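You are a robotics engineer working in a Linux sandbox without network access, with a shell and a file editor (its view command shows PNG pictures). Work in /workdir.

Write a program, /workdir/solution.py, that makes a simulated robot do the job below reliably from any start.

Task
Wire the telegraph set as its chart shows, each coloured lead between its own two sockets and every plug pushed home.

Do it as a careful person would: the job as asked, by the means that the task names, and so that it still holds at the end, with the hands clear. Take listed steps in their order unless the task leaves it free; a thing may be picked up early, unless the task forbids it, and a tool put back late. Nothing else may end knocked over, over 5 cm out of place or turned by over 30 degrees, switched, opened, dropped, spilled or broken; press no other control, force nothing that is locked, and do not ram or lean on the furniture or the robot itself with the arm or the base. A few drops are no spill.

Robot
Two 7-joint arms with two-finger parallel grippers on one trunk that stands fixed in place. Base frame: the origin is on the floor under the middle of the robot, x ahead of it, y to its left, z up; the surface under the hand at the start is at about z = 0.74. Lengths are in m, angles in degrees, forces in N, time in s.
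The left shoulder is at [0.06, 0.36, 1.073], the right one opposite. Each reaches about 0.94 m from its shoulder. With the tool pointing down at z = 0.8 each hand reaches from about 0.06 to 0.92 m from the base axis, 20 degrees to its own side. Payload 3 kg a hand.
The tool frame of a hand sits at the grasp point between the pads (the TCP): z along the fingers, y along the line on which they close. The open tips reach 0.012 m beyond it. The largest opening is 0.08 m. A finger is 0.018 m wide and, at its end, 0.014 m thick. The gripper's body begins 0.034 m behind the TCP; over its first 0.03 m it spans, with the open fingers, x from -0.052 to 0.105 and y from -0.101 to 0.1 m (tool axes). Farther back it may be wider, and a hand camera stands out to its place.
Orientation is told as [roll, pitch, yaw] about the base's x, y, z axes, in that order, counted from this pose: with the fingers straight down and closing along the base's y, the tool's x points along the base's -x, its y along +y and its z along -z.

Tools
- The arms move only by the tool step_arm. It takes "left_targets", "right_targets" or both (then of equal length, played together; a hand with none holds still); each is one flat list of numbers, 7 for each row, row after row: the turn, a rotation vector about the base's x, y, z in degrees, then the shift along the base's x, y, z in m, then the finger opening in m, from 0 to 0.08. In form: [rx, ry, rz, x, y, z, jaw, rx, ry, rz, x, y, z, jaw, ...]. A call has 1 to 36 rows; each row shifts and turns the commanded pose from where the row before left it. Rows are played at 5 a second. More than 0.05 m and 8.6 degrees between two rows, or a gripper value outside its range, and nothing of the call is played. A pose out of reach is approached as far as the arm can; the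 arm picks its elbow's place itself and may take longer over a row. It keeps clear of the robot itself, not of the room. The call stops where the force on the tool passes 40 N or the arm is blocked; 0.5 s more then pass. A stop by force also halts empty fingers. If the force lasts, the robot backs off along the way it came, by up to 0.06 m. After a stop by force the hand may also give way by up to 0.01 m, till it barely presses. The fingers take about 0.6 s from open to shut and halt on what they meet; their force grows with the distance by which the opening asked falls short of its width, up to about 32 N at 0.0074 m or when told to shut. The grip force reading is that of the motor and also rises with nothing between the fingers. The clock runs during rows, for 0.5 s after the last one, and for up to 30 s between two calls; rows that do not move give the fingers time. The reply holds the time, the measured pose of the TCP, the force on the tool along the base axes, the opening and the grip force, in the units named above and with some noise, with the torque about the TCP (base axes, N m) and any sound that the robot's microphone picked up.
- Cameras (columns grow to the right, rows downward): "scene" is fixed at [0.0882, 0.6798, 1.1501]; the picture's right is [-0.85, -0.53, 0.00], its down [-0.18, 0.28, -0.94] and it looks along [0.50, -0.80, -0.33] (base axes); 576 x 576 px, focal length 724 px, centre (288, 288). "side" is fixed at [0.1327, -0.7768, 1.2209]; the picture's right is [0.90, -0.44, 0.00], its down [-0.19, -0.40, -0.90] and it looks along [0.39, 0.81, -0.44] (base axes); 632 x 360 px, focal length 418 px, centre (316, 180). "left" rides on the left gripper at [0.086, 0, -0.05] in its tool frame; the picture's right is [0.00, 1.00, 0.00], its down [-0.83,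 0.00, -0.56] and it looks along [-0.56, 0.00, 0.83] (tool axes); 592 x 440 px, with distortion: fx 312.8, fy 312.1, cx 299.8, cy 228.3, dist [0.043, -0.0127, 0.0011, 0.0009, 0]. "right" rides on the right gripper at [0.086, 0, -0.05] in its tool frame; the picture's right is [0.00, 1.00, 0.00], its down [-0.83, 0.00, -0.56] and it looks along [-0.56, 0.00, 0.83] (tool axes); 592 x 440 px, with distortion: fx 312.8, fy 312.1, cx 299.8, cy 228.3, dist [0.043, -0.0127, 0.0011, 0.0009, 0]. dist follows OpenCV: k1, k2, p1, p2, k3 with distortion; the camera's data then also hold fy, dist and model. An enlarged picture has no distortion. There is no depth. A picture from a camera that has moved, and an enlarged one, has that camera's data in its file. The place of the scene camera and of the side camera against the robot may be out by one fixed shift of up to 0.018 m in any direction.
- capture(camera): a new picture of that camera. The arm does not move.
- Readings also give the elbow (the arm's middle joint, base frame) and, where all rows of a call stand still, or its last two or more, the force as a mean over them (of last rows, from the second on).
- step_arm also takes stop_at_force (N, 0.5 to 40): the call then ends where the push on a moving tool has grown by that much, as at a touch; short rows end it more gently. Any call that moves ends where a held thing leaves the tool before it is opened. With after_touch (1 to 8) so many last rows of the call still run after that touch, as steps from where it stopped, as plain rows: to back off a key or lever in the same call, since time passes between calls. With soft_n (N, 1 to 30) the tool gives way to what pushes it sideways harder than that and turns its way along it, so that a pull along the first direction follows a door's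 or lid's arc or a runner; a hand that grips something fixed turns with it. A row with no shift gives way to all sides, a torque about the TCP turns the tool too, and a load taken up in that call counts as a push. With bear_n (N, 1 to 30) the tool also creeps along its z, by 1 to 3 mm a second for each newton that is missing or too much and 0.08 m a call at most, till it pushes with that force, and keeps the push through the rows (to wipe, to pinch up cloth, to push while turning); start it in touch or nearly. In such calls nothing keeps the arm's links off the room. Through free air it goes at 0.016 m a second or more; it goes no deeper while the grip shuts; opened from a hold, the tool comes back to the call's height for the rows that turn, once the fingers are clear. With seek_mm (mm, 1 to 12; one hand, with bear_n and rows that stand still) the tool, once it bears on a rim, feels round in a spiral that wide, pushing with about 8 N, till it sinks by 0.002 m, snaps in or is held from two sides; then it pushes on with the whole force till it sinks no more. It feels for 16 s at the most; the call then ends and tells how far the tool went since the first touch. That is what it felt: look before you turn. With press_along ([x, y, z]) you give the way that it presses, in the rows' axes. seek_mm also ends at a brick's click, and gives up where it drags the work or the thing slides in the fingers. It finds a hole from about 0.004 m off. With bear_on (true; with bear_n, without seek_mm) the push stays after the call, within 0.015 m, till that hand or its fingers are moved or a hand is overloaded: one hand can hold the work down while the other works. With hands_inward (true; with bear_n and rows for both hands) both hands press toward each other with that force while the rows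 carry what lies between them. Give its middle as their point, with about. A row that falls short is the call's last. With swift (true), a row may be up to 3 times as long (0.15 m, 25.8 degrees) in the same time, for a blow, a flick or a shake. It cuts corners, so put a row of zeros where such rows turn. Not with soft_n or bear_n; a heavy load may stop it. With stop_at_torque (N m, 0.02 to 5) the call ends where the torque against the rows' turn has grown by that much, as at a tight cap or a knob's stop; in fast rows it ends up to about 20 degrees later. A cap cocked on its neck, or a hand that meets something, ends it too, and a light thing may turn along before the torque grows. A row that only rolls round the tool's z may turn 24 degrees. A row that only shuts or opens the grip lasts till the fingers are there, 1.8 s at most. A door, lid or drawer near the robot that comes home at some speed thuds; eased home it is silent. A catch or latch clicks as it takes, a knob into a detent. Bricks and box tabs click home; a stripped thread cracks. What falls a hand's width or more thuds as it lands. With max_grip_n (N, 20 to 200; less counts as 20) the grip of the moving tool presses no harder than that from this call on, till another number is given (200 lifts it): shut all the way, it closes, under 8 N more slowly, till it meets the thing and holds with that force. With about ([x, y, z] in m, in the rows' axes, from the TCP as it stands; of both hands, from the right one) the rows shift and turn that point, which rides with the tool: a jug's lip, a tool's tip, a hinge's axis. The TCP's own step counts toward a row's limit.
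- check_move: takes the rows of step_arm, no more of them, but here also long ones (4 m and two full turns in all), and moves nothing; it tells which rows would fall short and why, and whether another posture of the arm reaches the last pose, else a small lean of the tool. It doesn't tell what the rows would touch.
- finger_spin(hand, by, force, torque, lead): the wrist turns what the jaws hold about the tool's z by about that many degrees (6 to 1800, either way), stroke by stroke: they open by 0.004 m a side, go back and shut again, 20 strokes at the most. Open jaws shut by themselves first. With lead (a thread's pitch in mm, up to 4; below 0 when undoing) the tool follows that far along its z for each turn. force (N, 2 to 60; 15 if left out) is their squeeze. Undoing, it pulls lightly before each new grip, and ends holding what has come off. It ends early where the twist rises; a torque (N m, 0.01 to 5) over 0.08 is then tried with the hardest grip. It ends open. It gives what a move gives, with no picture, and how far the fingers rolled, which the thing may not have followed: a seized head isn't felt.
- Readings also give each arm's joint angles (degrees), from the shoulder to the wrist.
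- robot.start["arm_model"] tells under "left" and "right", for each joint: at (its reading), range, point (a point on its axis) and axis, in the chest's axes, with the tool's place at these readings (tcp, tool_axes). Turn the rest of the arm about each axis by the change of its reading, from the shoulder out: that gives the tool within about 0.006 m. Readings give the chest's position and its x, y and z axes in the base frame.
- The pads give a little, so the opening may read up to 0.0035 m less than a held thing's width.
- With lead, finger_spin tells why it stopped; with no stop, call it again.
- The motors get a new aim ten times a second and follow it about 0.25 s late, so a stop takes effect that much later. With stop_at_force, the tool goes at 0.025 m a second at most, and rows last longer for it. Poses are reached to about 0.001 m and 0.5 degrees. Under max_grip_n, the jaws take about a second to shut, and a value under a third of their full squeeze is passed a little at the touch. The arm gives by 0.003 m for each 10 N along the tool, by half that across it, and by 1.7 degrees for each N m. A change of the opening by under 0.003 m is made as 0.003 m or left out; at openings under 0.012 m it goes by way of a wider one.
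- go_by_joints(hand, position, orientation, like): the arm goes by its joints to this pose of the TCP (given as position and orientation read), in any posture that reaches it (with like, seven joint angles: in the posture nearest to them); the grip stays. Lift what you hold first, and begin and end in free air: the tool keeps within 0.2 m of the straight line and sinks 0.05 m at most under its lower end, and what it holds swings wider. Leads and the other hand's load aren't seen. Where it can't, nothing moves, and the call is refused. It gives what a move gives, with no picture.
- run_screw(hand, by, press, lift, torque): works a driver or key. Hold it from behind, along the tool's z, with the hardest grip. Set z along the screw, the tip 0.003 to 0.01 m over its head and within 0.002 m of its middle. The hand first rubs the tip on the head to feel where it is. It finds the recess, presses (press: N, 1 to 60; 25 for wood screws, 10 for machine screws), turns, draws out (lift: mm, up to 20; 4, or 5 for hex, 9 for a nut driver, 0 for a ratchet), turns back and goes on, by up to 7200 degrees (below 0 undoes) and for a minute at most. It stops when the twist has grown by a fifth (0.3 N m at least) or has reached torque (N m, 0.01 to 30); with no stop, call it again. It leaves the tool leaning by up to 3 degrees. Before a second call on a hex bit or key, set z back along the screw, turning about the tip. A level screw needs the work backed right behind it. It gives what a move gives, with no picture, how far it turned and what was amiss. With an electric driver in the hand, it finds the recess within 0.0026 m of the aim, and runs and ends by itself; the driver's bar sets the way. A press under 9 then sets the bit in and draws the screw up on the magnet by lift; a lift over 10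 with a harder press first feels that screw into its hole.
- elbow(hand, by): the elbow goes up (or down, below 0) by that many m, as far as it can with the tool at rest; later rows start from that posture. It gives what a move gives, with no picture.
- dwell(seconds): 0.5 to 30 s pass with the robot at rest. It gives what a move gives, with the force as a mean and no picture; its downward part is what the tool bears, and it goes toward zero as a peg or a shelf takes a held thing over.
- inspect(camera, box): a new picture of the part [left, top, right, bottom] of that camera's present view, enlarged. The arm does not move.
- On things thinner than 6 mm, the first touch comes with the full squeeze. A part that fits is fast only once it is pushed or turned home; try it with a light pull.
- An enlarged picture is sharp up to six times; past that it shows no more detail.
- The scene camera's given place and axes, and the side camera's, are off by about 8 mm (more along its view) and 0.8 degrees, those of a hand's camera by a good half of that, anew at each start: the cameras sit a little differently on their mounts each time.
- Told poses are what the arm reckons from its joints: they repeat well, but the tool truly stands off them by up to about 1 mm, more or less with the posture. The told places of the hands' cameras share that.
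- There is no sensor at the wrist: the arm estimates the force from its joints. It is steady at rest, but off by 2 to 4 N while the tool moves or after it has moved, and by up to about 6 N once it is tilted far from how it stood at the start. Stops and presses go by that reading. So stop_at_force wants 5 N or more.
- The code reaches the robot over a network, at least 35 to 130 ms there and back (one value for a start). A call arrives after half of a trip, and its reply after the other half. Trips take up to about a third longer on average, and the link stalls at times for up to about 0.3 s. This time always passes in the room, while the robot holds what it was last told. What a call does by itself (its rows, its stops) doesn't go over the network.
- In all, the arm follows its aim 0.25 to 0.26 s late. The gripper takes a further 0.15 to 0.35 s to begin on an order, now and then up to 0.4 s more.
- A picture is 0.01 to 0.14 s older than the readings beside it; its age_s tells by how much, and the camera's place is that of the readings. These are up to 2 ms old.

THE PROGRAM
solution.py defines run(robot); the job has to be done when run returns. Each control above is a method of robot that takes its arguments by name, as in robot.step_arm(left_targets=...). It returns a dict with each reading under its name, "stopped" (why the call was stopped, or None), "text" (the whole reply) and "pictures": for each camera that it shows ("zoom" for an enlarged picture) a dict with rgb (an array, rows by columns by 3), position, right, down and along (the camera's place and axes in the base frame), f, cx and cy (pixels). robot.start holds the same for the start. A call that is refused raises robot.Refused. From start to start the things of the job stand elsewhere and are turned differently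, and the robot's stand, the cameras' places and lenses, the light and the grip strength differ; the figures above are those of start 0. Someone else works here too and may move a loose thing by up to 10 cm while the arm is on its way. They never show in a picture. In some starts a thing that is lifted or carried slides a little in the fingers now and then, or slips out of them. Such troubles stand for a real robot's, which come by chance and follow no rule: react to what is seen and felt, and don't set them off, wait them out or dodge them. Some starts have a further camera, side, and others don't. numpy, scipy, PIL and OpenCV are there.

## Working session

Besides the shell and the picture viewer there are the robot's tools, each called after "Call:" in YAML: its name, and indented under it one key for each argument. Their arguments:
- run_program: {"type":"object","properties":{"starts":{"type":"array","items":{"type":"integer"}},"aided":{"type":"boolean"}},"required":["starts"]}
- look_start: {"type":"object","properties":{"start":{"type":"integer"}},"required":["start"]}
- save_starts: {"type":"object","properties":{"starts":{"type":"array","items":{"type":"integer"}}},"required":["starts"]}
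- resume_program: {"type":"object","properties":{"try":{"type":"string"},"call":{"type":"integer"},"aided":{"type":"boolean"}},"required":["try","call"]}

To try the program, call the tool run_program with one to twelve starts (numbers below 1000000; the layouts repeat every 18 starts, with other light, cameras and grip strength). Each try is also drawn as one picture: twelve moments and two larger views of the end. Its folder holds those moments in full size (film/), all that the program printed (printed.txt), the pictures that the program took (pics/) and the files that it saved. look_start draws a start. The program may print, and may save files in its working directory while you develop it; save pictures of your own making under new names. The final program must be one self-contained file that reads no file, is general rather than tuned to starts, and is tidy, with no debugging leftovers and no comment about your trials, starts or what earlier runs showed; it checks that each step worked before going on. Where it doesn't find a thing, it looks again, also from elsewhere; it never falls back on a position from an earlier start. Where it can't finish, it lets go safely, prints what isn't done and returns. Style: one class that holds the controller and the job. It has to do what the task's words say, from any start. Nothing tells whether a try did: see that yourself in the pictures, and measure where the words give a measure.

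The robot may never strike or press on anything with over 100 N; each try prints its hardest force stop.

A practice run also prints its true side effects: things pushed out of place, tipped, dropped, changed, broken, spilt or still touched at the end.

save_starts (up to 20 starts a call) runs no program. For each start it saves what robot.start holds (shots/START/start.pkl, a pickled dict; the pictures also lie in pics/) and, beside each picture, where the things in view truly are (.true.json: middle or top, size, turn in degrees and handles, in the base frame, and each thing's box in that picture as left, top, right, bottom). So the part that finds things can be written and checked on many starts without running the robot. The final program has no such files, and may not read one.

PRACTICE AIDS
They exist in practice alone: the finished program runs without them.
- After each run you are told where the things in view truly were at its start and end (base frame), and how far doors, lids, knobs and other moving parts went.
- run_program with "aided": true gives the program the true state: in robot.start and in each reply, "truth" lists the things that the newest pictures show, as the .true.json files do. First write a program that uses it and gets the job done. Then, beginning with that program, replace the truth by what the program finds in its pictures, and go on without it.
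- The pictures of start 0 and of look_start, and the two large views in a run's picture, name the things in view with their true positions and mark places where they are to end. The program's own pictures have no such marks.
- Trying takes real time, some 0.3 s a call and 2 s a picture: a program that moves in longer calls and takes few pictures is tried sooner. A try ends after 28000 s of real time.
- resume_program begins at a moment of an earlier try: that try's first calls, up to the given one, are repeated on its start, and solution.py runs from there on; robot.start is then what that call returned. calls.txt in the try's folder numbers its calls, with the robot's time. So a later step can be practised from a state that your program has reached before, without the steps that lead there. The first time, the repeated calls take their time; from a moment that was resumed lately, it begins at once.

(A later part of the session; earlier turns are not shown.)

```bash
cd /workdir; mkdir -p tmp tools; cat > tools/mont.py <<'E'
import sys, cv2, numpy as np
def mont(files, cols, out, scale=1.0, labels=None):
    ims=[cv2.imread(f) if isinstance(f,str) else f for f in files]
    ims=[i if i is not None else np.zeros((50,50,3),np.uint8) for i in ims]
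    ims=[cv2.resize(i,None,fx=scale,fy=scale,interpolation=cv2.INTER_AREA if scale<1 else cv2.INTER_CUBIC) for i in ims]
    h=max(i.shape[0] for i in ims); w=max(i.shape[1] for i in ims)
    rows=(len(ims)+cols-1)//cols
    M=np.zeros((rows*h,cols*w,3),np.uint8)
    for k,i in enumerate(ims):
        r,c=divmod(k,cols); M[r*h:r*h+i.shape[0],c*w:c*w+i.shape[1]]=i
        lab=labels[k] if labels else (files[k][-28:] if isinstance(files[k],str) else str(k))
        cv2.putText(M,lab,(c*w+3,r*h+14),0,0.45,(0,255,255),1)
    cv2.imwrite(out,M)
if __name__=='__main__':
    mont(sys.argv[4:],int(sys.argv[2]),sys.argv[1],float(sys.argv[3]))
E
python3 tools/mont.py tmp/m1.png 3 1 shots/{0,1,2,3,4,5}/pics/000_scene.png
python3 tools/mont.py tmp/m2.png 4 0.8 shots/{6,7,8,9,10,11,12,13,14,15,16,17}/pics/000_scene.png
python3 - <<'E'
import json,pickle
for s in range(18):
    t={}
    for c in ['scene','left','right','side']:
        for x in json.load(open(f'shots/{s}/pics/000_{c}.true.json'))['things']:
            t[(x['name'],tuple(x['centre']))]=x
    st=pickle.load(open(f'shots/{s}/start.pkl','rb'))
    print('==',s,st['left_position'],st['right_position'],st['chest position'], [(c,p['rgb'].shape[:2],p['f']) for c,p in st['pictures'].items()], st['pictures']['scene']['position'])
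    print('   ',' | '.join(f"{x['name']} {x['centre']} {x.get('yaw')} {x.get('size')}" for x in t.values() if 'lead' not in x['name'] and 'plug' not in x['name']))
    print('   ',' | '.join(f"{x['name'][0]} {x['centre']} {x.get('yaw')} {x.get('tilt')}" for x in t.values() if 'plug' in x['name']))
E
```

```text
== 0 [0.616, 0.1503, 1.0299] [0.604, -0.3291, 1.1089] [0.0001, 0.0001, 1.073] [('scene', (576, 576), 724.3), ('right', (440, 592), 312.8), ('left', (440, 592), 312.8), ('side', (360, 632), 418.1)] [0.0882 0.6798 1.1501]
    lens tube [0.555, 0.415, 0.8] -90.0 [0.034, 0.034, 0.111] | telegraph set [0.616, -0.11, 0.813] -83.0 [0.53, 0.125, 0.147] | black eyepiece [0.5, 0.415, 0.77] -90.0 [0.027, 0.027, 0.033] | wiring chart [0.838, -0.109, 0.873] -94.0 [0.42, 0.193, 0.265]
    r [0.473, 0.209, 0.747] -9.0 90 | r [0.392, -0.259, 0.747] 170.0 90 | y [0.338, 0.106, 0.747] 4.0 90 | y [0.37, -0.369, 0.747] -176.0 90 | b [0.434, 0.085, 0.75] 22.0 95 | b [0.465, -0.382, 0.747] -179.0 90 | g [0.458, 0.278, 0.747] -3.0 90 | g [0.334, -0.174, 0.747] 147.0 89
== 1 [0.633, 0.2879, 1.0447] [0.4918, -0.2737, 1.0109] [-0.0001, -0.0002, 1.0731] [('scene', (576, 576), 575.6), ('right', (440, 592), 312.8), ('left', (440, 592), 312.8), ('side', (360, 632), 494.5)] [0.3283 0.5955 1.5125]
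    lens tube [0.605, 0.465, 0.8] -90.0 [0.034, 0.034, 0.111] | new wheel [0.53, -0.485, 0.772] -90.0 [0.052, 0.052, 0.041] | black eyepiece [0.55, 0.465, 0.77] -90.0 [0.027, 0.027, 0.033] | swivel mirror [0.494, 0.465, 0.784] -75.0 [0.039, 0.028, 0.045]
    r [0.515, 0.329, 0.747] 0.0 90 | r [0.499, -0.147, 0.747] 178.0 90 | y [0.565, 0.337, 0.747] -2.0 90 | y [0.55, -0.139, 0.747] 178.0 90 | b [0.43, 0.152, 0.75] 13.0 87 | b [0.428, -0.318, 0.747] 168.0 90 | g [0.456, 0.25, 0.747] -12.0 90 | g [0.359, -0.216, 0.747] 168.0 90
== 2 [0.4943, 0.1684, 1.0857] [0.5527, -0.3762, 1.0278] [-0.0, 0.0001, 1.0729] [('scene', (576, 576), 747.7), ('right', (440, 592), 312.8), ('left', (440, 592), 312.8), ('side', (360, 632), 423.9)] [-0.0102 -0.6674  1.1997]
    new wheel [0.58, -0.535, 0.772] -90.0 [0.052, 0.052, 0.041] | wheel stand [0.62, -0.535, 0.756] -90.0 [0.07, 0.15, 0.032] | thumb nut [0.605, -0.664, 0.82] -90.0 [0.026, 0.026, 0.015] | swivel mirror [0.544, 0.415, 0.784] -75.0 [0.039, 0.028, 0.045]
    r [0.612, 0.282, 0.747] -3.0 90 | r [0.588, -0.193, 0.747] 177.0 90 | y [0.66, 0.052, 0.747] -32.0 90 | y [0.536, -0.401, 0.747] 173.0 90 | b [0.514, 0.143, 0.747] 1.0 90 | b [0.526, -0.333, 0.747] -179.0 90 | g [0.495, 0.256, 0.747] -7.0 90 | g [0.441, -0.217, 0.747] 173.0 90
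== 3 [0.5365, 0.1866, 1.1094] [0.6095, -0.2396, 1.0927] [-0.0001, -0.0, 1.073] [('scene', (576, 576), 791.3), ('right', (440, 592), 312.8), ('left', (440, 592), 312.8), ('side', (360, 632), 443.6)] [ 0.0292 -1.2651  1.8192]
    telegraph set [0.639, 0.004, 0.813] -96.0 [0.53, 0.125, 0.147] | new wheel [0.53, -0.485, 0.772] -90.0 [0.052, 0.052, 0.041] | wiring chart [0.843, -0.028, 0.873] -89.0 [0.42, 0.193, 0.265] | lens tube [0.605, 0.465, 0.8] -90.0 [0.034, 0.034, 0.111]
    r [0.504, 0.268, 0.747] 0.0 90 | r [0.502, -0.208, 0.747] 180.0 90 | y [0.409, 0.117, 0.747] -4.0 90 | y [0.382, -0.358, 0.747] 177.0 90 | b [0.425, 0.213, 0.747] 2.0 89 | b [0.459, -0.262, 0.747] -175.0 90 | g [0.462, 0.3, 0.747] -8.0 90 | g [0.351, -0.156, 0.747] 147.0 89
== 4 [0.552, 0.1492, 1.0504] [0.4496, -0.2666, 1.0807] [-0.0001, -0.0001, 1.0731] [('scene', (576, 576), 510.0), ('right', (440, 592), 312.8), ('left', (440, 592), 312.8), ('side', (360, 632), 439.4)] [ 0.4206 -0.7734  1.4328]
    swivel mirror [0.544, 0.415, 0.784] -75.0 [0.039, 0.028, 0.045] | lens tube [0.655, 0.415, 0.8] -90.0 [0.034, 0.034, 0.111] | knurled nut [0.455, 0.37, 0.747] -90.0 [0.03, 0.03, 0.015] | black eyepiece [0.6, 0.415, 0.77] -90.0 [0.027, 0.027, 0.033]
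    r [0.571, 0.269, 0.747] 5.0 90 | r [0.625, -0.202, 0.747] -162.0 88 | y [0.636, 0.025, 0.747] -11.0 90 | y [0.569, -0.446, 0.747] 174.0 90 | b [0.505, 0.114, 0.747] 8.0 90 | b [0.631, -0.337, 0.747] -140.0 90 | g [0.424, 0.196, 0.747] -1.0 90 | g [0.417, -0.28, 0.747] 179.0 90
== 5 [0.4713, 0.2681, 1.0129] [0.589, -0.2419, 1.0212] [-0.0001, -0.0, 1.073] [('scene', (576, 576), 513.7), ('right', (440, 592), 312.8), ('left', (440, 592), 312.8), ('side', (360, 632), 422.5)] [ 0.229  -0.6144  1.4105]
    new wheel [0.58, -0.435, 0.772] -90.0 [0.052, 0.052, 0.041] | knurled nut [0.455, 0.47, 0.747] -90.0 [0.03, 0.03, 0.015] | wheel stand [0.62, -0.435, 0.756] -90.0 [0.07, 0.15, 0.032] | swivel mirror [0.544, 0.515, 0.784] -75.0 [0.039, 0.028, 0.045]
    r [0.568, 0.226, 0.747] 0.0 90 | r [0.569, -0.25, 0.747] -180.0 90 | y [0.483, 0.141, 0.747] -8.0 90 | y [0.469, -0.331, 0.747] 178.0 90 | b [0.515, 0.217, 0.747] -10.0 90 | b [0.441, -0.25, 0.747] 175.0 90 | g [0.552, 0.365, 0.747] -6.0 90 | g [0.5, -0.108, 0.747] 174.0 90
== 6 [0.5706, 0.3504, 1.0348] [0.5575, -0.1814, 1.0541] [0.0, -0.0002, 1.0729] [('scene', (576, 576), 743.1), ('right', (440, 592), 312.8), ('left', (440, 592), 312.8), ('side', (360, 632), 432.3)] [0.2033 0.616  1.5349]
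    lens tube [0.605, 0.565, 0.8] -90.0 [0.034, 0.034, 0.111] | swivel mirror [0.494, 0.565, 0.784] -75.0 [0.039, 0.028, 0.045] | black eyepiece [0.55, 0.565, 0.77] -90.0 [0.027, 0.027, 0.033] | new wheel [0.53, -0.385, 0.772] -90.0 [0.052, 0.052, 0.041]
    r [0.53, 0.282, 0.747] 0.0 90 | r [0.532, -0.194, 0.747] -180.0 90 | y [0.406, 0.263, 0.747] -26.0 90 | y [0.369, -0.2, 0.747] 166.0 90 | b [0.45, 0.295, 0.747] 3.0 90 | b [0.471, -0.18, 0.747] -177.0 90 | g [0.448, 0.365, 0.747] -10.0 90 | g [0.351, -0.095, 0.747] 156.0 90
== 7 [0.5684, 0.1076, 1.0187] [0.5567, -0.3547, 1.0172] [-0.0, 0.0, 1.073] [('scene', (576, 576), 709.9), ('right', (440, 592), 312.8), ('left', (440, 592), 312.8), ('side', (360, 632), 494.5)] [ 0.0512 -0.6506  1.3437]
    new wheel [0.58, -0.535, 0.772] -90.0 [0.052, 0.052, 0.041] | telegraph set [0.693, -0.089, 0.814] -85.0 [0.53, 0.125, 0.147] | wheel stand [0.62, -0.535, 0.756] -90.0 [0.07, 0.15, 0.032] | thumb nut [0.605, -0.664, 0.82] -90.0 [0.026, 0.026, 0.015]
    r [0.62, 0.223, 0.748] -6.0 94 | r [0.565, -0.249, 0.747] 173.0 90 | y [0.455, 0.183, 0.747] 2.0 90 | y [0.473, -0.292, 0.747] -178.0 90 | b [0.54, 0.065, 0.747] -10.0 90 | b [0.46, -0.404, 0.747] 170.0 90 | g [0.396, 0.213, 0.747] 1.0 90 | g [0.406, -0.263, 0.747] -179.0 90
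== 8 [0.547, 0.1151, 1.0794] [0.4545, -0.2498, 1.0715] [-0.0001, -0.0001, 1.0731] [('scene', (576, 576), 789.2), ('right', (440, 592), 312.8), ('left', (440, 592), 312.8), ('side', (360, 632), 494.5)] [ 0.0933 -0.9935  1.5341]
    knurled nut [0.505, 0.37, 0.747] -90.0 [0.03, 0.03, 0.015] | swivel mirror [0.594, 0.415, 0.784] -75.0 [0.039, 0.028, 0.045] | telegraph set [0.777, -0.099, 0.813] -98.0 [0.53, 0.125, 0.147] | lens tube [0.705, 0.415, 0.8] -90.0 [0.034, 0.034, 0.111]
    r [0.606, 0.083, 0.747] 0.0 88 | r [0.608, -0.392, 0.747] -179.0 90 | y [0.569, 0.216, 0.747] 9.0 90 | y [0.642, -0.253, 0.747] -174.0 90 | b [0.652, 0.116, 0.747] -1.0 90 | b [0.644, -0.36, 0.747] 178.0 90 | g [0.479, 0.179, 0.747] 8.0 90 | g [0.542, -0.293, 0.747] -172.0 90
== 9 [0.6029, 0.2248, 1.0273] [0.4731, -0.2041, 1.0937] [0.0002, 0.0001, 1.073] [('scene', (576, 576), 741.9), ('right', (440, 592), 312.8), ('left', (440, 592), 312.8), ('side', (360, 632), 444.0)] [ 0.2656 -0.901   1.6687]
    lens tube [0.655, 0.465, 0.8] -90.0 [0.034, 0.034, 0.111] | swivel mirror [0.544, 0.465, 0.784] -75.0 [0.039, 0.028, 0.045] | black eyepiece [0.6, 0.465, 0.77] -90.0 [0.027, 0.027, 0.033] | optics block [0.6, 0.465, 0.757] -90.0 [0.06, 0.17, 0.034]
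    r [0.549, 0.26, 0.747] -5.0 90 | r [0.504, -0.214, 0.747] 175.0 90 | y [0.499, 0.139, 0.747] -28.0 90 | y [0.407, -0.322, 0.747] 171.0 90 | b [0.589, 0.212, 0.747] -1.0 90 | b [0.581, -0.264, 0.747] 179.0 90 | g [0.471, 0.288, 0.747] -8.0 90 | g [0.443, -0.183, 0.747] 169.0 90
== 10 [0.5099, 0.1085, 1.0495] [0.5843, -0.2714, 1.1037] [-0.0, 0.0001, 1.0732] [('scene', (576, 576), 791.3), ('right', (440, 592), 312.8), ('left', (440, 592), 312.8), ('side', (360, 632), 475.8)] [-0.0223  0.8582  1.5357]
    knurled nut [0.505, 0.37, 0.747] -90.0 [0.03, 0.03, 0.015] | telegraph set [0.761, -0.076, 0.815] -90.0 [0.53, 0.125, 0.147] | swivel mirror [0.594, 0.415, 0.784] -75.0 [0.039, 0.028, 0.045] | new wheel [0.63, -0.535, 0.772] -90.0 [0.052, 0.052, 0.041]
    r [0.759, 0.31, 0.747] -11.0 90 | r [0.666, -0.157, 0.747] 170.0 90 | y [0.505, 0.207, 0.747] 3.0 90 | y [0.527, -0.268, 0.747] -177.0 90 | b [0.582, 0.115, 0.747] 0.0 90 | b [0.586, -0.361, 0.747] -180.0 90 | g [0.474, 0.115, 0.747] 4.0 90 | g [0.506, -0.36, 0.747] -176.0 90
== 11 [0.5906, 0.1608, 1.0622] [0.5457, -0.3227, 1.0747] [-0.0, -0.0001, 1.0731] [('scene', (576, 576), 791.3), ('right', (440, 592), 312.8), ('left', (440, 592), 312.8), ('side', (360, 632), 487.5)] [-0.0549 -0.9755  1.5531]
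    telegraph set [0.64, -0.033, 0.813] -93.0 [0.53, 0.125, 0.147] | new wheel [0.48, -0.485, 0.772] -90.0 [0.052, 0.052, 0.041] | wheel stand [0.52, -0.485, 0.756] -90.0 [0.07, 0.15, 0.032] | wiring chart [0.853, 0.043, 0.873] -89.0 [0.42, 0.193, 0.265]
    r [0.497, 0.274, 0.747] -2.0 90 | r [0.482, -0.202, 0.747] 178.0 90 | y [0.349, 0.099, 0.747] 9.0 90 | y [0.365, -0.376, 0.747] -177.0 90 | b [0.451, 0.149, 0.747] -4.0 90 | b [0.419, -0.326, 0.747] 176.0 90 | g [0.335, 0.287, 0.747] 0.0 90 | g [0.336, -0.189, 0.747] 177.0 90
== 12 [0.5795, 0.2353, 1.03] [0.4621, -0.2688, 1.0444] [-0.0001, 0.0, 1.0732] [('scene', (576, 576), 587.5), ('right', (440, 592), 312.8), ('left', (440, 592), 312.8), ('side', (360, 632), 494.5)] [ 0.9241 -0.0815  1.5978]
    lens tube [0.605, 0.465, 0.8] -90.0 [0.034, 0.034, 0.111] | black eyepiece [0.55, 0.465, 0.77] -90.0 [0.027, 0.027, 0.033] | swivel mirror [0.494, 0.465, 0.784] -75.0 [0.039, 0.028, 0.045] | new wheel [0.53, -0.485, 0.772] -90.0 [0.052, 0.052, 0.041]
    r [0.555, 0.199, 0.747] -4.0 90 | r [0.518, -0.275, 0.747] 176.0 90 | y [0.515, 0.09, 0.747] -23.0 90 | y [0.457, -0.376, 0.747] -179.0 90 | b [0.454, 0.235, 0.747] -1.0 90 | b [0.437, -0.241, 0.747] 178.0 90 | g [0.368, 0.166, 0.747] -2.0 90 | g [0.352, -0.31, 0.747] 178.0 90
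== 13 [0.6031, 0.1544, 1.1075] [0.5198, -0.3929, 1.0516] [-0.0, -0.0, 1.073] [('scene', (576, 576), 744.3), ('right', (440, 592), 312.8), ('left', (440, 592), 312.8), ('side', (360, 632), 431.4)] [-0.0055 -0.7466  1.0802]
    new wheel [0.48, -0.535, 0.772] -90.0 [0.052, 0.052, 0.041] | wheel stand [0.52, -0.535, 0.756] -90.0 [0.07, 0.15, 0.032] | thumb nut [0.505, -0.664, 0.82] -90.0 [0.026, 0.026, 0.015] | lens tube [0.555, 0.415, 0.8] -90.0 [0.034, 0.034, 0.111]
    r [0.454, 0.218, 0.747] -2.0 90 | r [0.421, -0.255, 0.747] 168.0 89 | y [0.344, 0.265, 0.747] 1.0 90 | y [0.394, -0.204, 0.747] -160.0 90 | b [0.41, 0.116, 0.747] 8.0 90 | b [0.476, -0.352, 0.747] -172.0 90 | g [0.301, 0.138, 0.747] 6.0 90 | g [0.348, -0.336, 0.747] -174.0 90
== 14 [0.5503, 0.3778, 1.0517] [0.5613, -0.1559, 1.0733] [-0.0001, -0.0, 1.0729] [('scene', (576, 576), 785.2), ('right', (440, 592), 312.8), ('left', (440, 592), 312.8), ('side', (360, 632), 483.4)] [ 0.2484 -0.5189  1.5225]
    lens tube [0.605, 0.565, 0.8] -90.0 [0.034, 0.034, 0.111] | swivel mirror [0.494, 0.565, 0.784] -75.0 [0.039, 0.028, 0.045] | black eyepiece [0.55, 0.565, 0.77] -90.0 [0.027, 0.027, 0.033] | optics block [0.55, 0.565, 0.757] -90.0 [0.06, 0.17, 0.034]
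    r [0.525, 0.436, 0.747] -14.0 90 | r [0.499, -0.03, 0.747] 172.0 90 | y [0.547, 0.376, 0.747] -4.0 90 | y [0.432, -0.083, 0.747] 169.0 90 | b [0.472, 0.215, 0.747] 0.0 90 | b [0.491, -0.262, 0.747] -179.0 90 | g [0.359, 0.4, 0.747] 0.0 90 | g [0.362, -0.076, 0.747] -180.0 90
== 15 [0.6255, 0.218, 1.0536] [0.5632, -0.2687, 1.1002] [0.0002, -0.0001, 1.0729] [('scene', (576, 576), 666.8), ('right', (440, 592), 312.8), ('left', (440, 592), 312.8), ('side', (360, 632), 401.7)] [ 0.0735 -0.6737  1.3544]
    lens tube [0.555, 0.465, 0.8] -90.0 [0.034, 0.034, 0.111] | telegraph set [0.637, -0.028, 0.813] -86.0 [0.53, 0.125, 0.147] | black eyepiece [0.5, 0.465, 0.77] -90.0 [0.027, 0.027, 0.033] | wiring chart [0.847, -0.023, 0.873] -92.0 [0.42, 0.193, 0.265]
    r [0.563, 0.29, 0.747] -13.0 90 | r [0.454, -0.171, 0.747] 167.0 90 | y [0.508, 0.166, 0.747] -16.0 90 | y [0.373, -0.291, 0.747] 164.0 90 | b [0.558, 0.082, 0.747] -1.0 90 | b [0.441, -0.375, 0.747] 170.0 90 | g [0.437, 0.312, 0.747] -13.0 90 | g [0.333, -0.153, 0.747] 167.0 90
== 16 [0.4524, 0.2439, 1.0722] [0.6607, -0.1676, 1.0464] [-0.0001, -0.0, 1.0731] [('scene', (576, 576), 791.3), ('right', (440, 592), 312.8), ('left', (440, 592), 312.8), ('side', (360, 632), 413.1)] [ 0.0224 -0.6429  1.073 ]
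    telegraph set [0.744, 0.055, 0.813] -91.0 [0.53, 0.125, 0.147] | wiring chart [0.937, -0.037, 0.873] -93.0 [0.42, 0.193, 0.265] | new wheel [0.63, -0.435, 0.772] -90.0 [0.052, 0.052, 0.041] | knurled nut [0.505, 0.47, 0.747] -90.0 [0.03, 0.03, 0.015]
    r [0.586, 0.312, 0.747] 5.0 90 | r [0.625, -0.162, 0.747] -175.0 90 | y [0.477, 0.139, 0.747] 12.0 90 | y [0.527, -0.335, 0.747] -175.0 90 | b [0.546, 0.23, 0.747] -4.0 90 | b [0.565, -0.241, 0.747] -161.0 90 | g [0.5, 0.407, 0.747] -4.0 90 | g [0.471, -0.068, 0.747] 176.0 90
== 17 [0.6409, 0.154, 1.0444] [0.5628, -0.3714, 1.0146] [0.0001, 0.0001, 1.0731] [('scene', (576, 576), 791.3), ('right', (440, 592), 312.8), ('left', (440, 592), 312.8), ('side', (360, 632), 397.9)] [-0.0297 -0.5969  1.4277]
    new wheel [0.53, -0.535, 0.772] -90.0 [0.052, 0.052, 0.041] | wheel stand [0.57, -0.535, 0.756] -90.0 [0.07, 0.15, 0.032] | telegraph set [0.668, -0.069, 0.813] -93.0 [0.53, 0.125, 0.147] | thumb nut [0.555, -0.664, 0.82] -90.0 [0.026, 0.026, 0.015]
    r [0.542, 0.294, 0.747] -2.0 90 | r [0.526, -0.179, 0.747] 169.0 90 | y [0.455, 0.003, 0.747] -15.0 90 | y [0.506, -0.453, 0.747] 168.0 90 | b [0.559, 0.08, 0.747] -2.0 90 | b [0.442, -0.377, 0.747] 168.0 90 | g [0.452, 0.196, 0.747] -8.0 90 | g [0.385, -0.275, 0.747] 172.0 90
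```

View /workdir/tmp/m1.png

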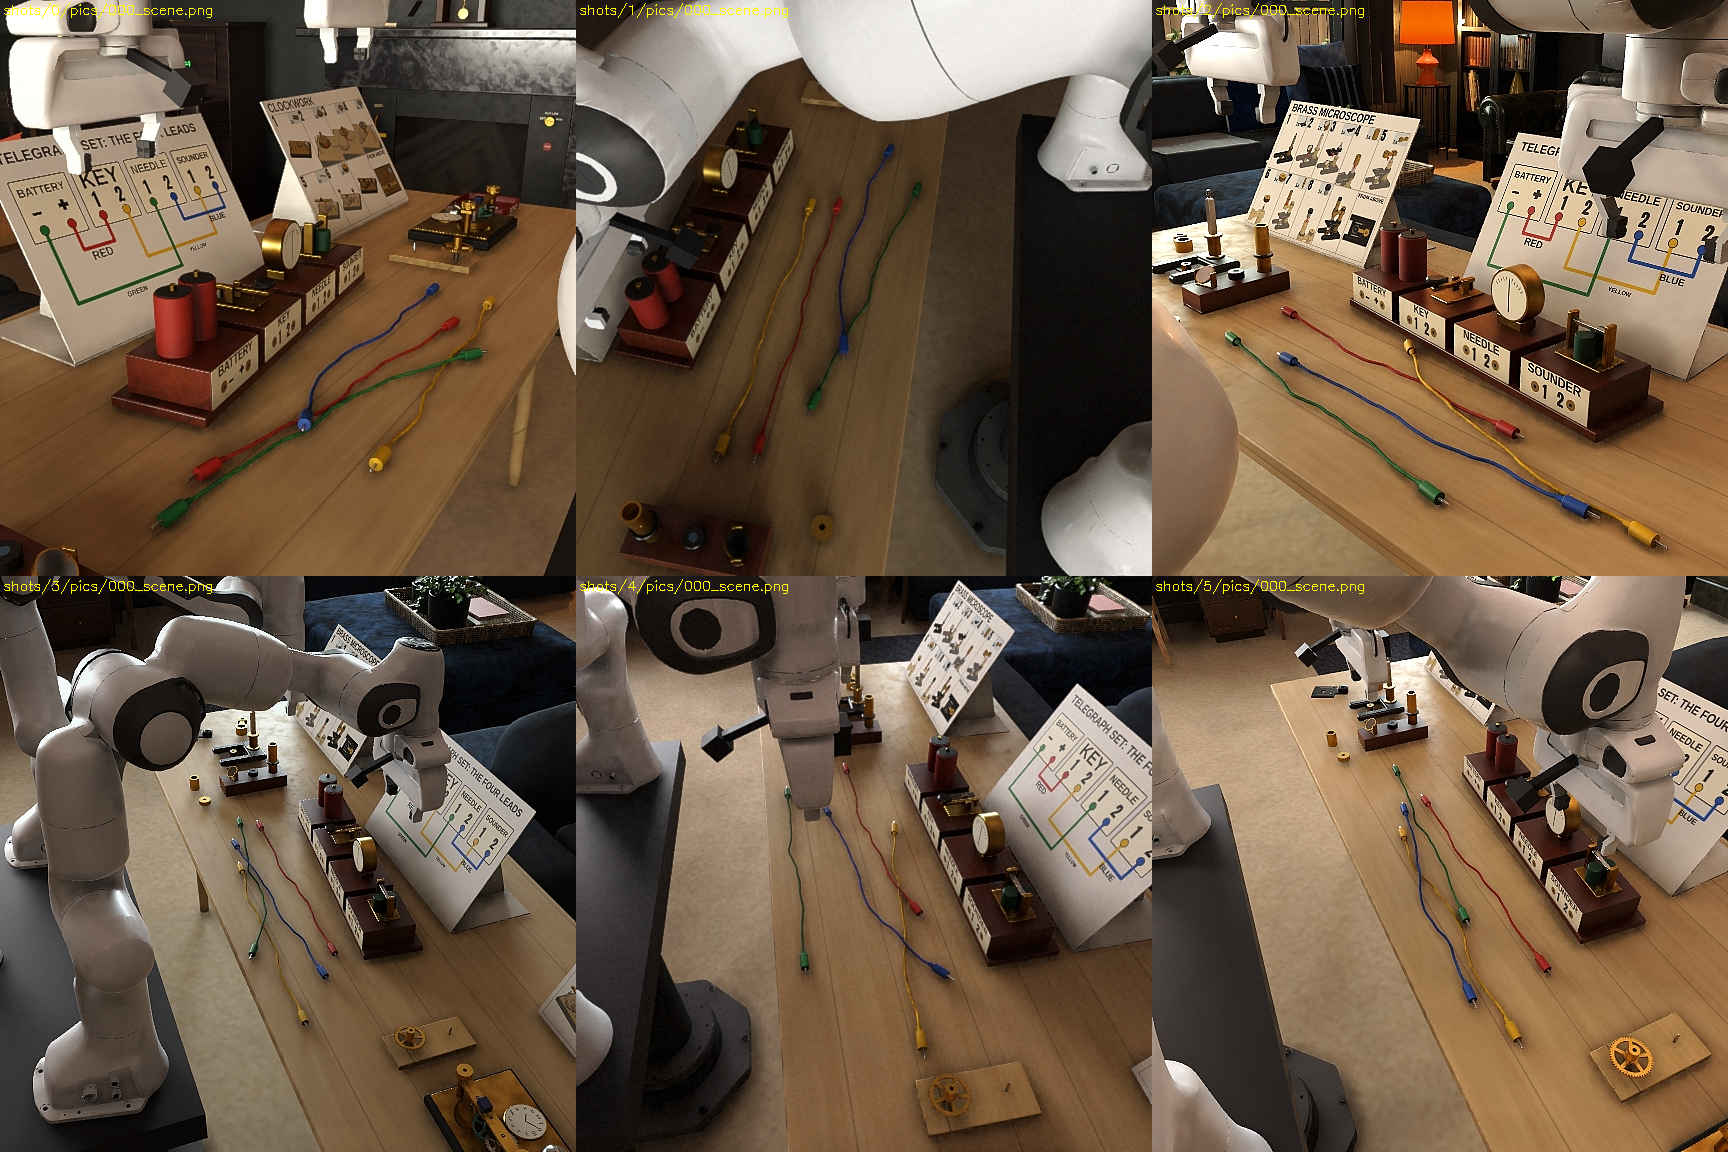

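View /workdir/tmp/m2.png

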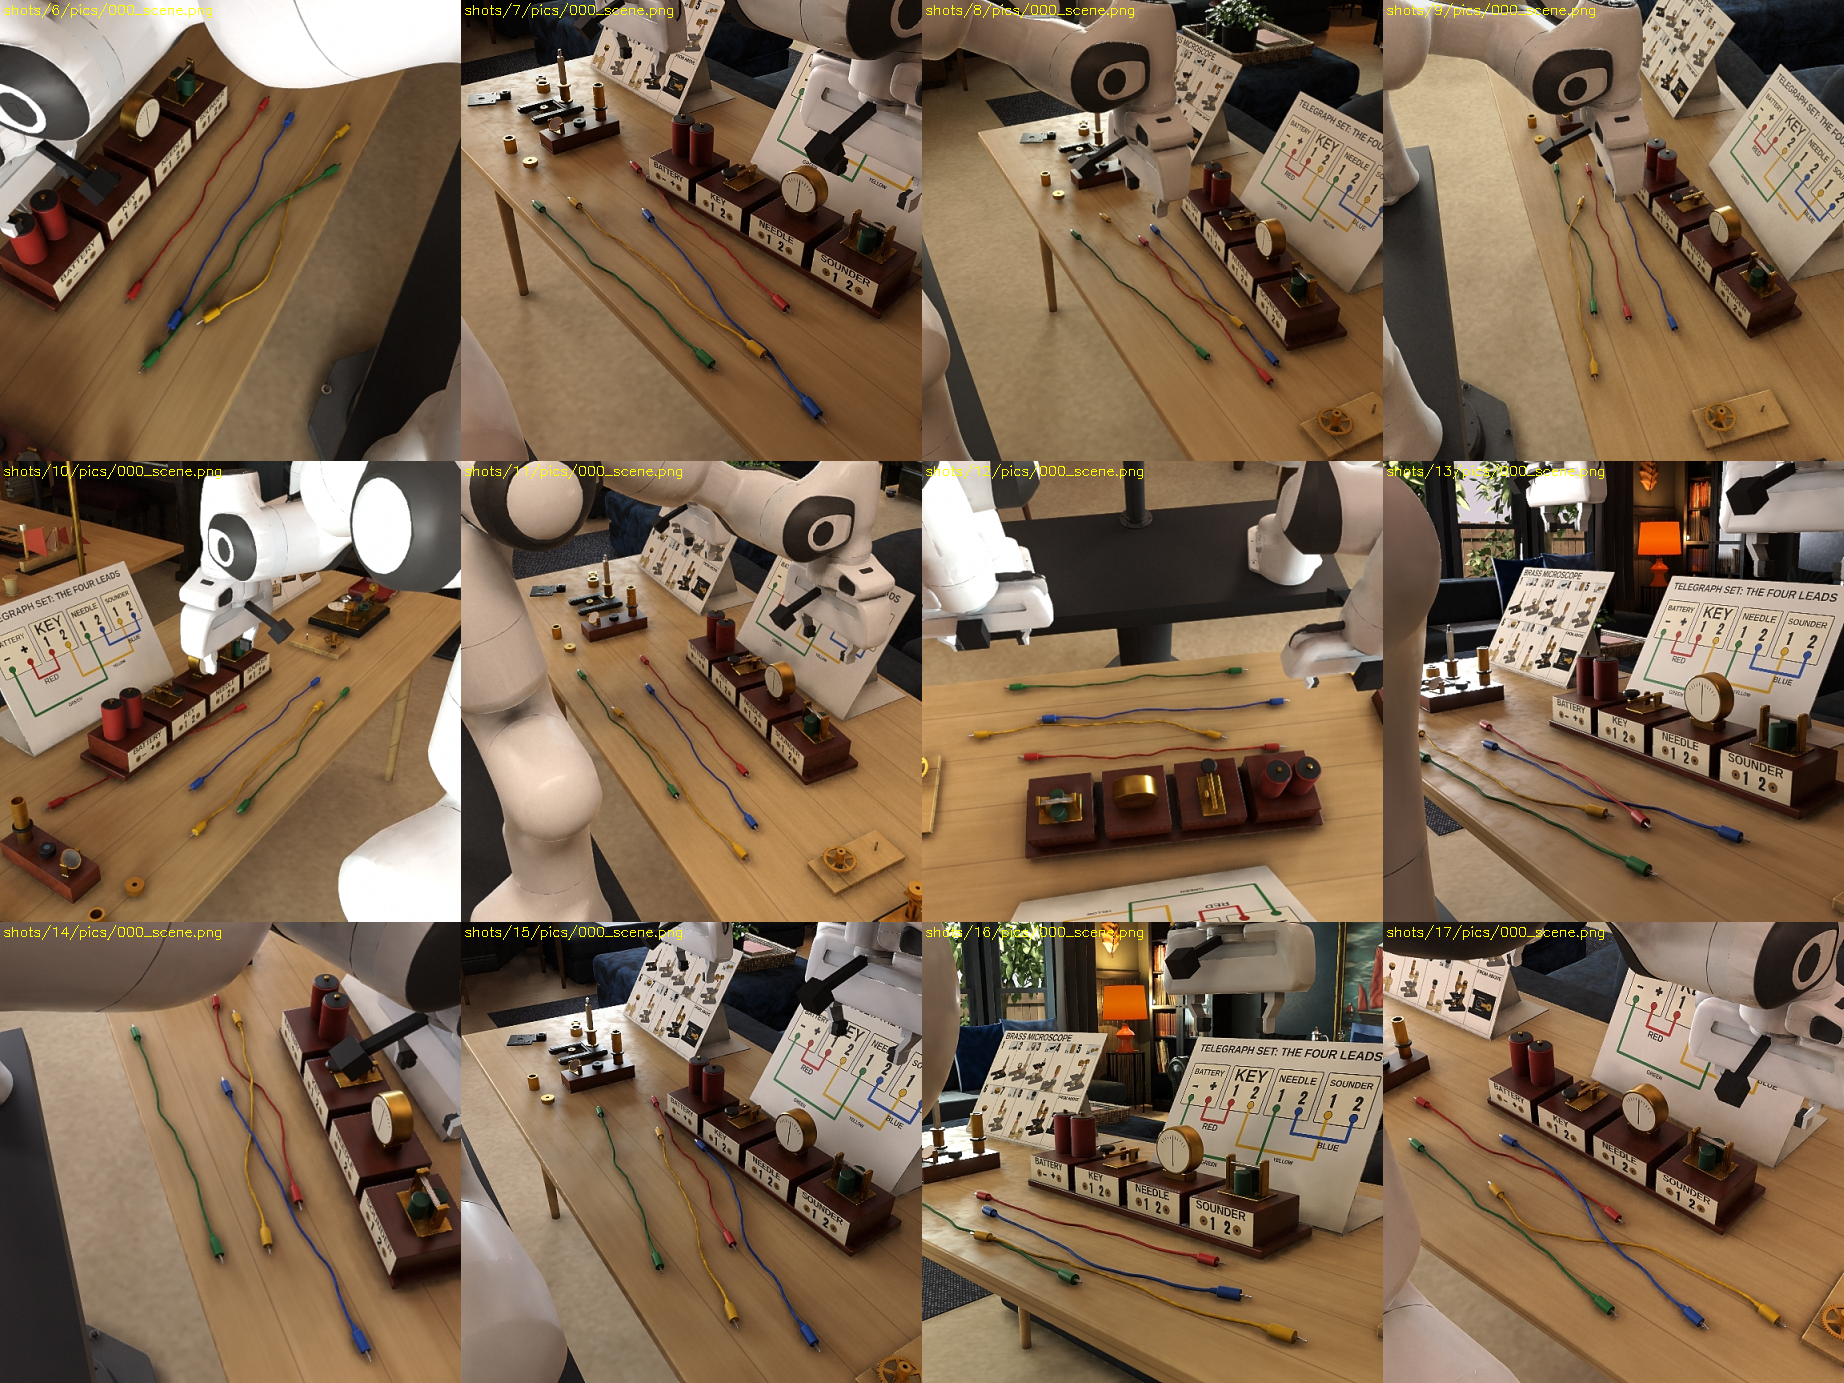

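```bash
cd /workdir; python3 - <<'E'
import json,pickle
for s in range(18):
    t={}
    for c in ['scene','left','right','side']:
        for x in json.load(open(f'shots/{s}/pics/000_{c}.true.json'))['things']:
            t[(x['name'],tuple(x['centre']))]=x
    print('==',s,' | '.join(f"{x['name']} {x['centre']} {x.get('yaw')} {x.get('tilt')} {x.get('foot_top_z')}" for x in t.values() if 'teleg' in x['name'] or 'chart' in x['name']), len(t))
E
python3 tools/mont.py tmp/m1.png 3 1 shots/{1,2,4,7,10,12,13,15,16}/pics/000_side.png
python3 - <<'E'
import cv2
a=cv2.imread('/workdir/shots/10/pics/000_scene.png')[250:480,40:330]
b=cv2.imread('/workdir/shots/7/pics/000_scene.png')[170:400,180:470]
c=cv2.imread('/workdir/shots/13/pics/000_scene.png')[280:510,286:576]
d=cv2.imread('/workdir/shots/16/pics/000_scene.png')[250:480,200:490]
import sys; sys.path.insert(0,'/workdir/tools')
from mont import mont
mont([a,b,c,d],2,'/workdir/tmp/m2.png',3)
E
```

```text
== 0 telegraph set [0.616, -0.11, 0.813] -83.0 0 [0.74, 0.887] | wiring chart [0.838, -0.109, 0.873] -94.0 0 [0.74, 1.005] 16
== 1  16
== 2  16
== 3 telegraph set [0.639, 0.004, 0.813] -96.0 0 [0.74, 0.887] | wiring chart [0.843, -0.028, 0.873] -89.0 0 [0.74, 1.005] 16
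== 4  16
== 5  16
== 6  16
== 7 telegraph set [0.693, -0.089, 0.814] -85.0 0 [0.74, 0.888] 16
== 8 telegraph set [0.777, -0.099, 0.813] -98.0 0 [0.74, 0.887] 16
== 9  16
== 10 telegraph set [0.761, -0.076, 0.815] -90.0 0 [0.74, 0.89] 16
== 11 telegraph set [0.64, -0.033, 0.813] -93.0 0 [0.74, 0.887] | wiring chart [0.853, 0.043, 0.873] -89.0 0 [0.74, 1.005] 16
== 12  16
== 13  16
== 14  16
== 15 telegraph set [0.637, -0.028, 0.813] -86.0 0 [0.74, 0.887] | wiring chart [0.847, -0.023, 0.873] -92.0 0 [0.74, 1.005] 16
== 16 telegraph set [0.744, 0.055, 0.813] -91.0 0 [0.74, 0.887] | wiring chart [0.937, -0.037, 0.873] -93.0 0 [0.74, 1.005] 16
== 17 telegraph set [0.668, -0.069, 0.813] -93.0 0 [0.74, 0.887] 16
```

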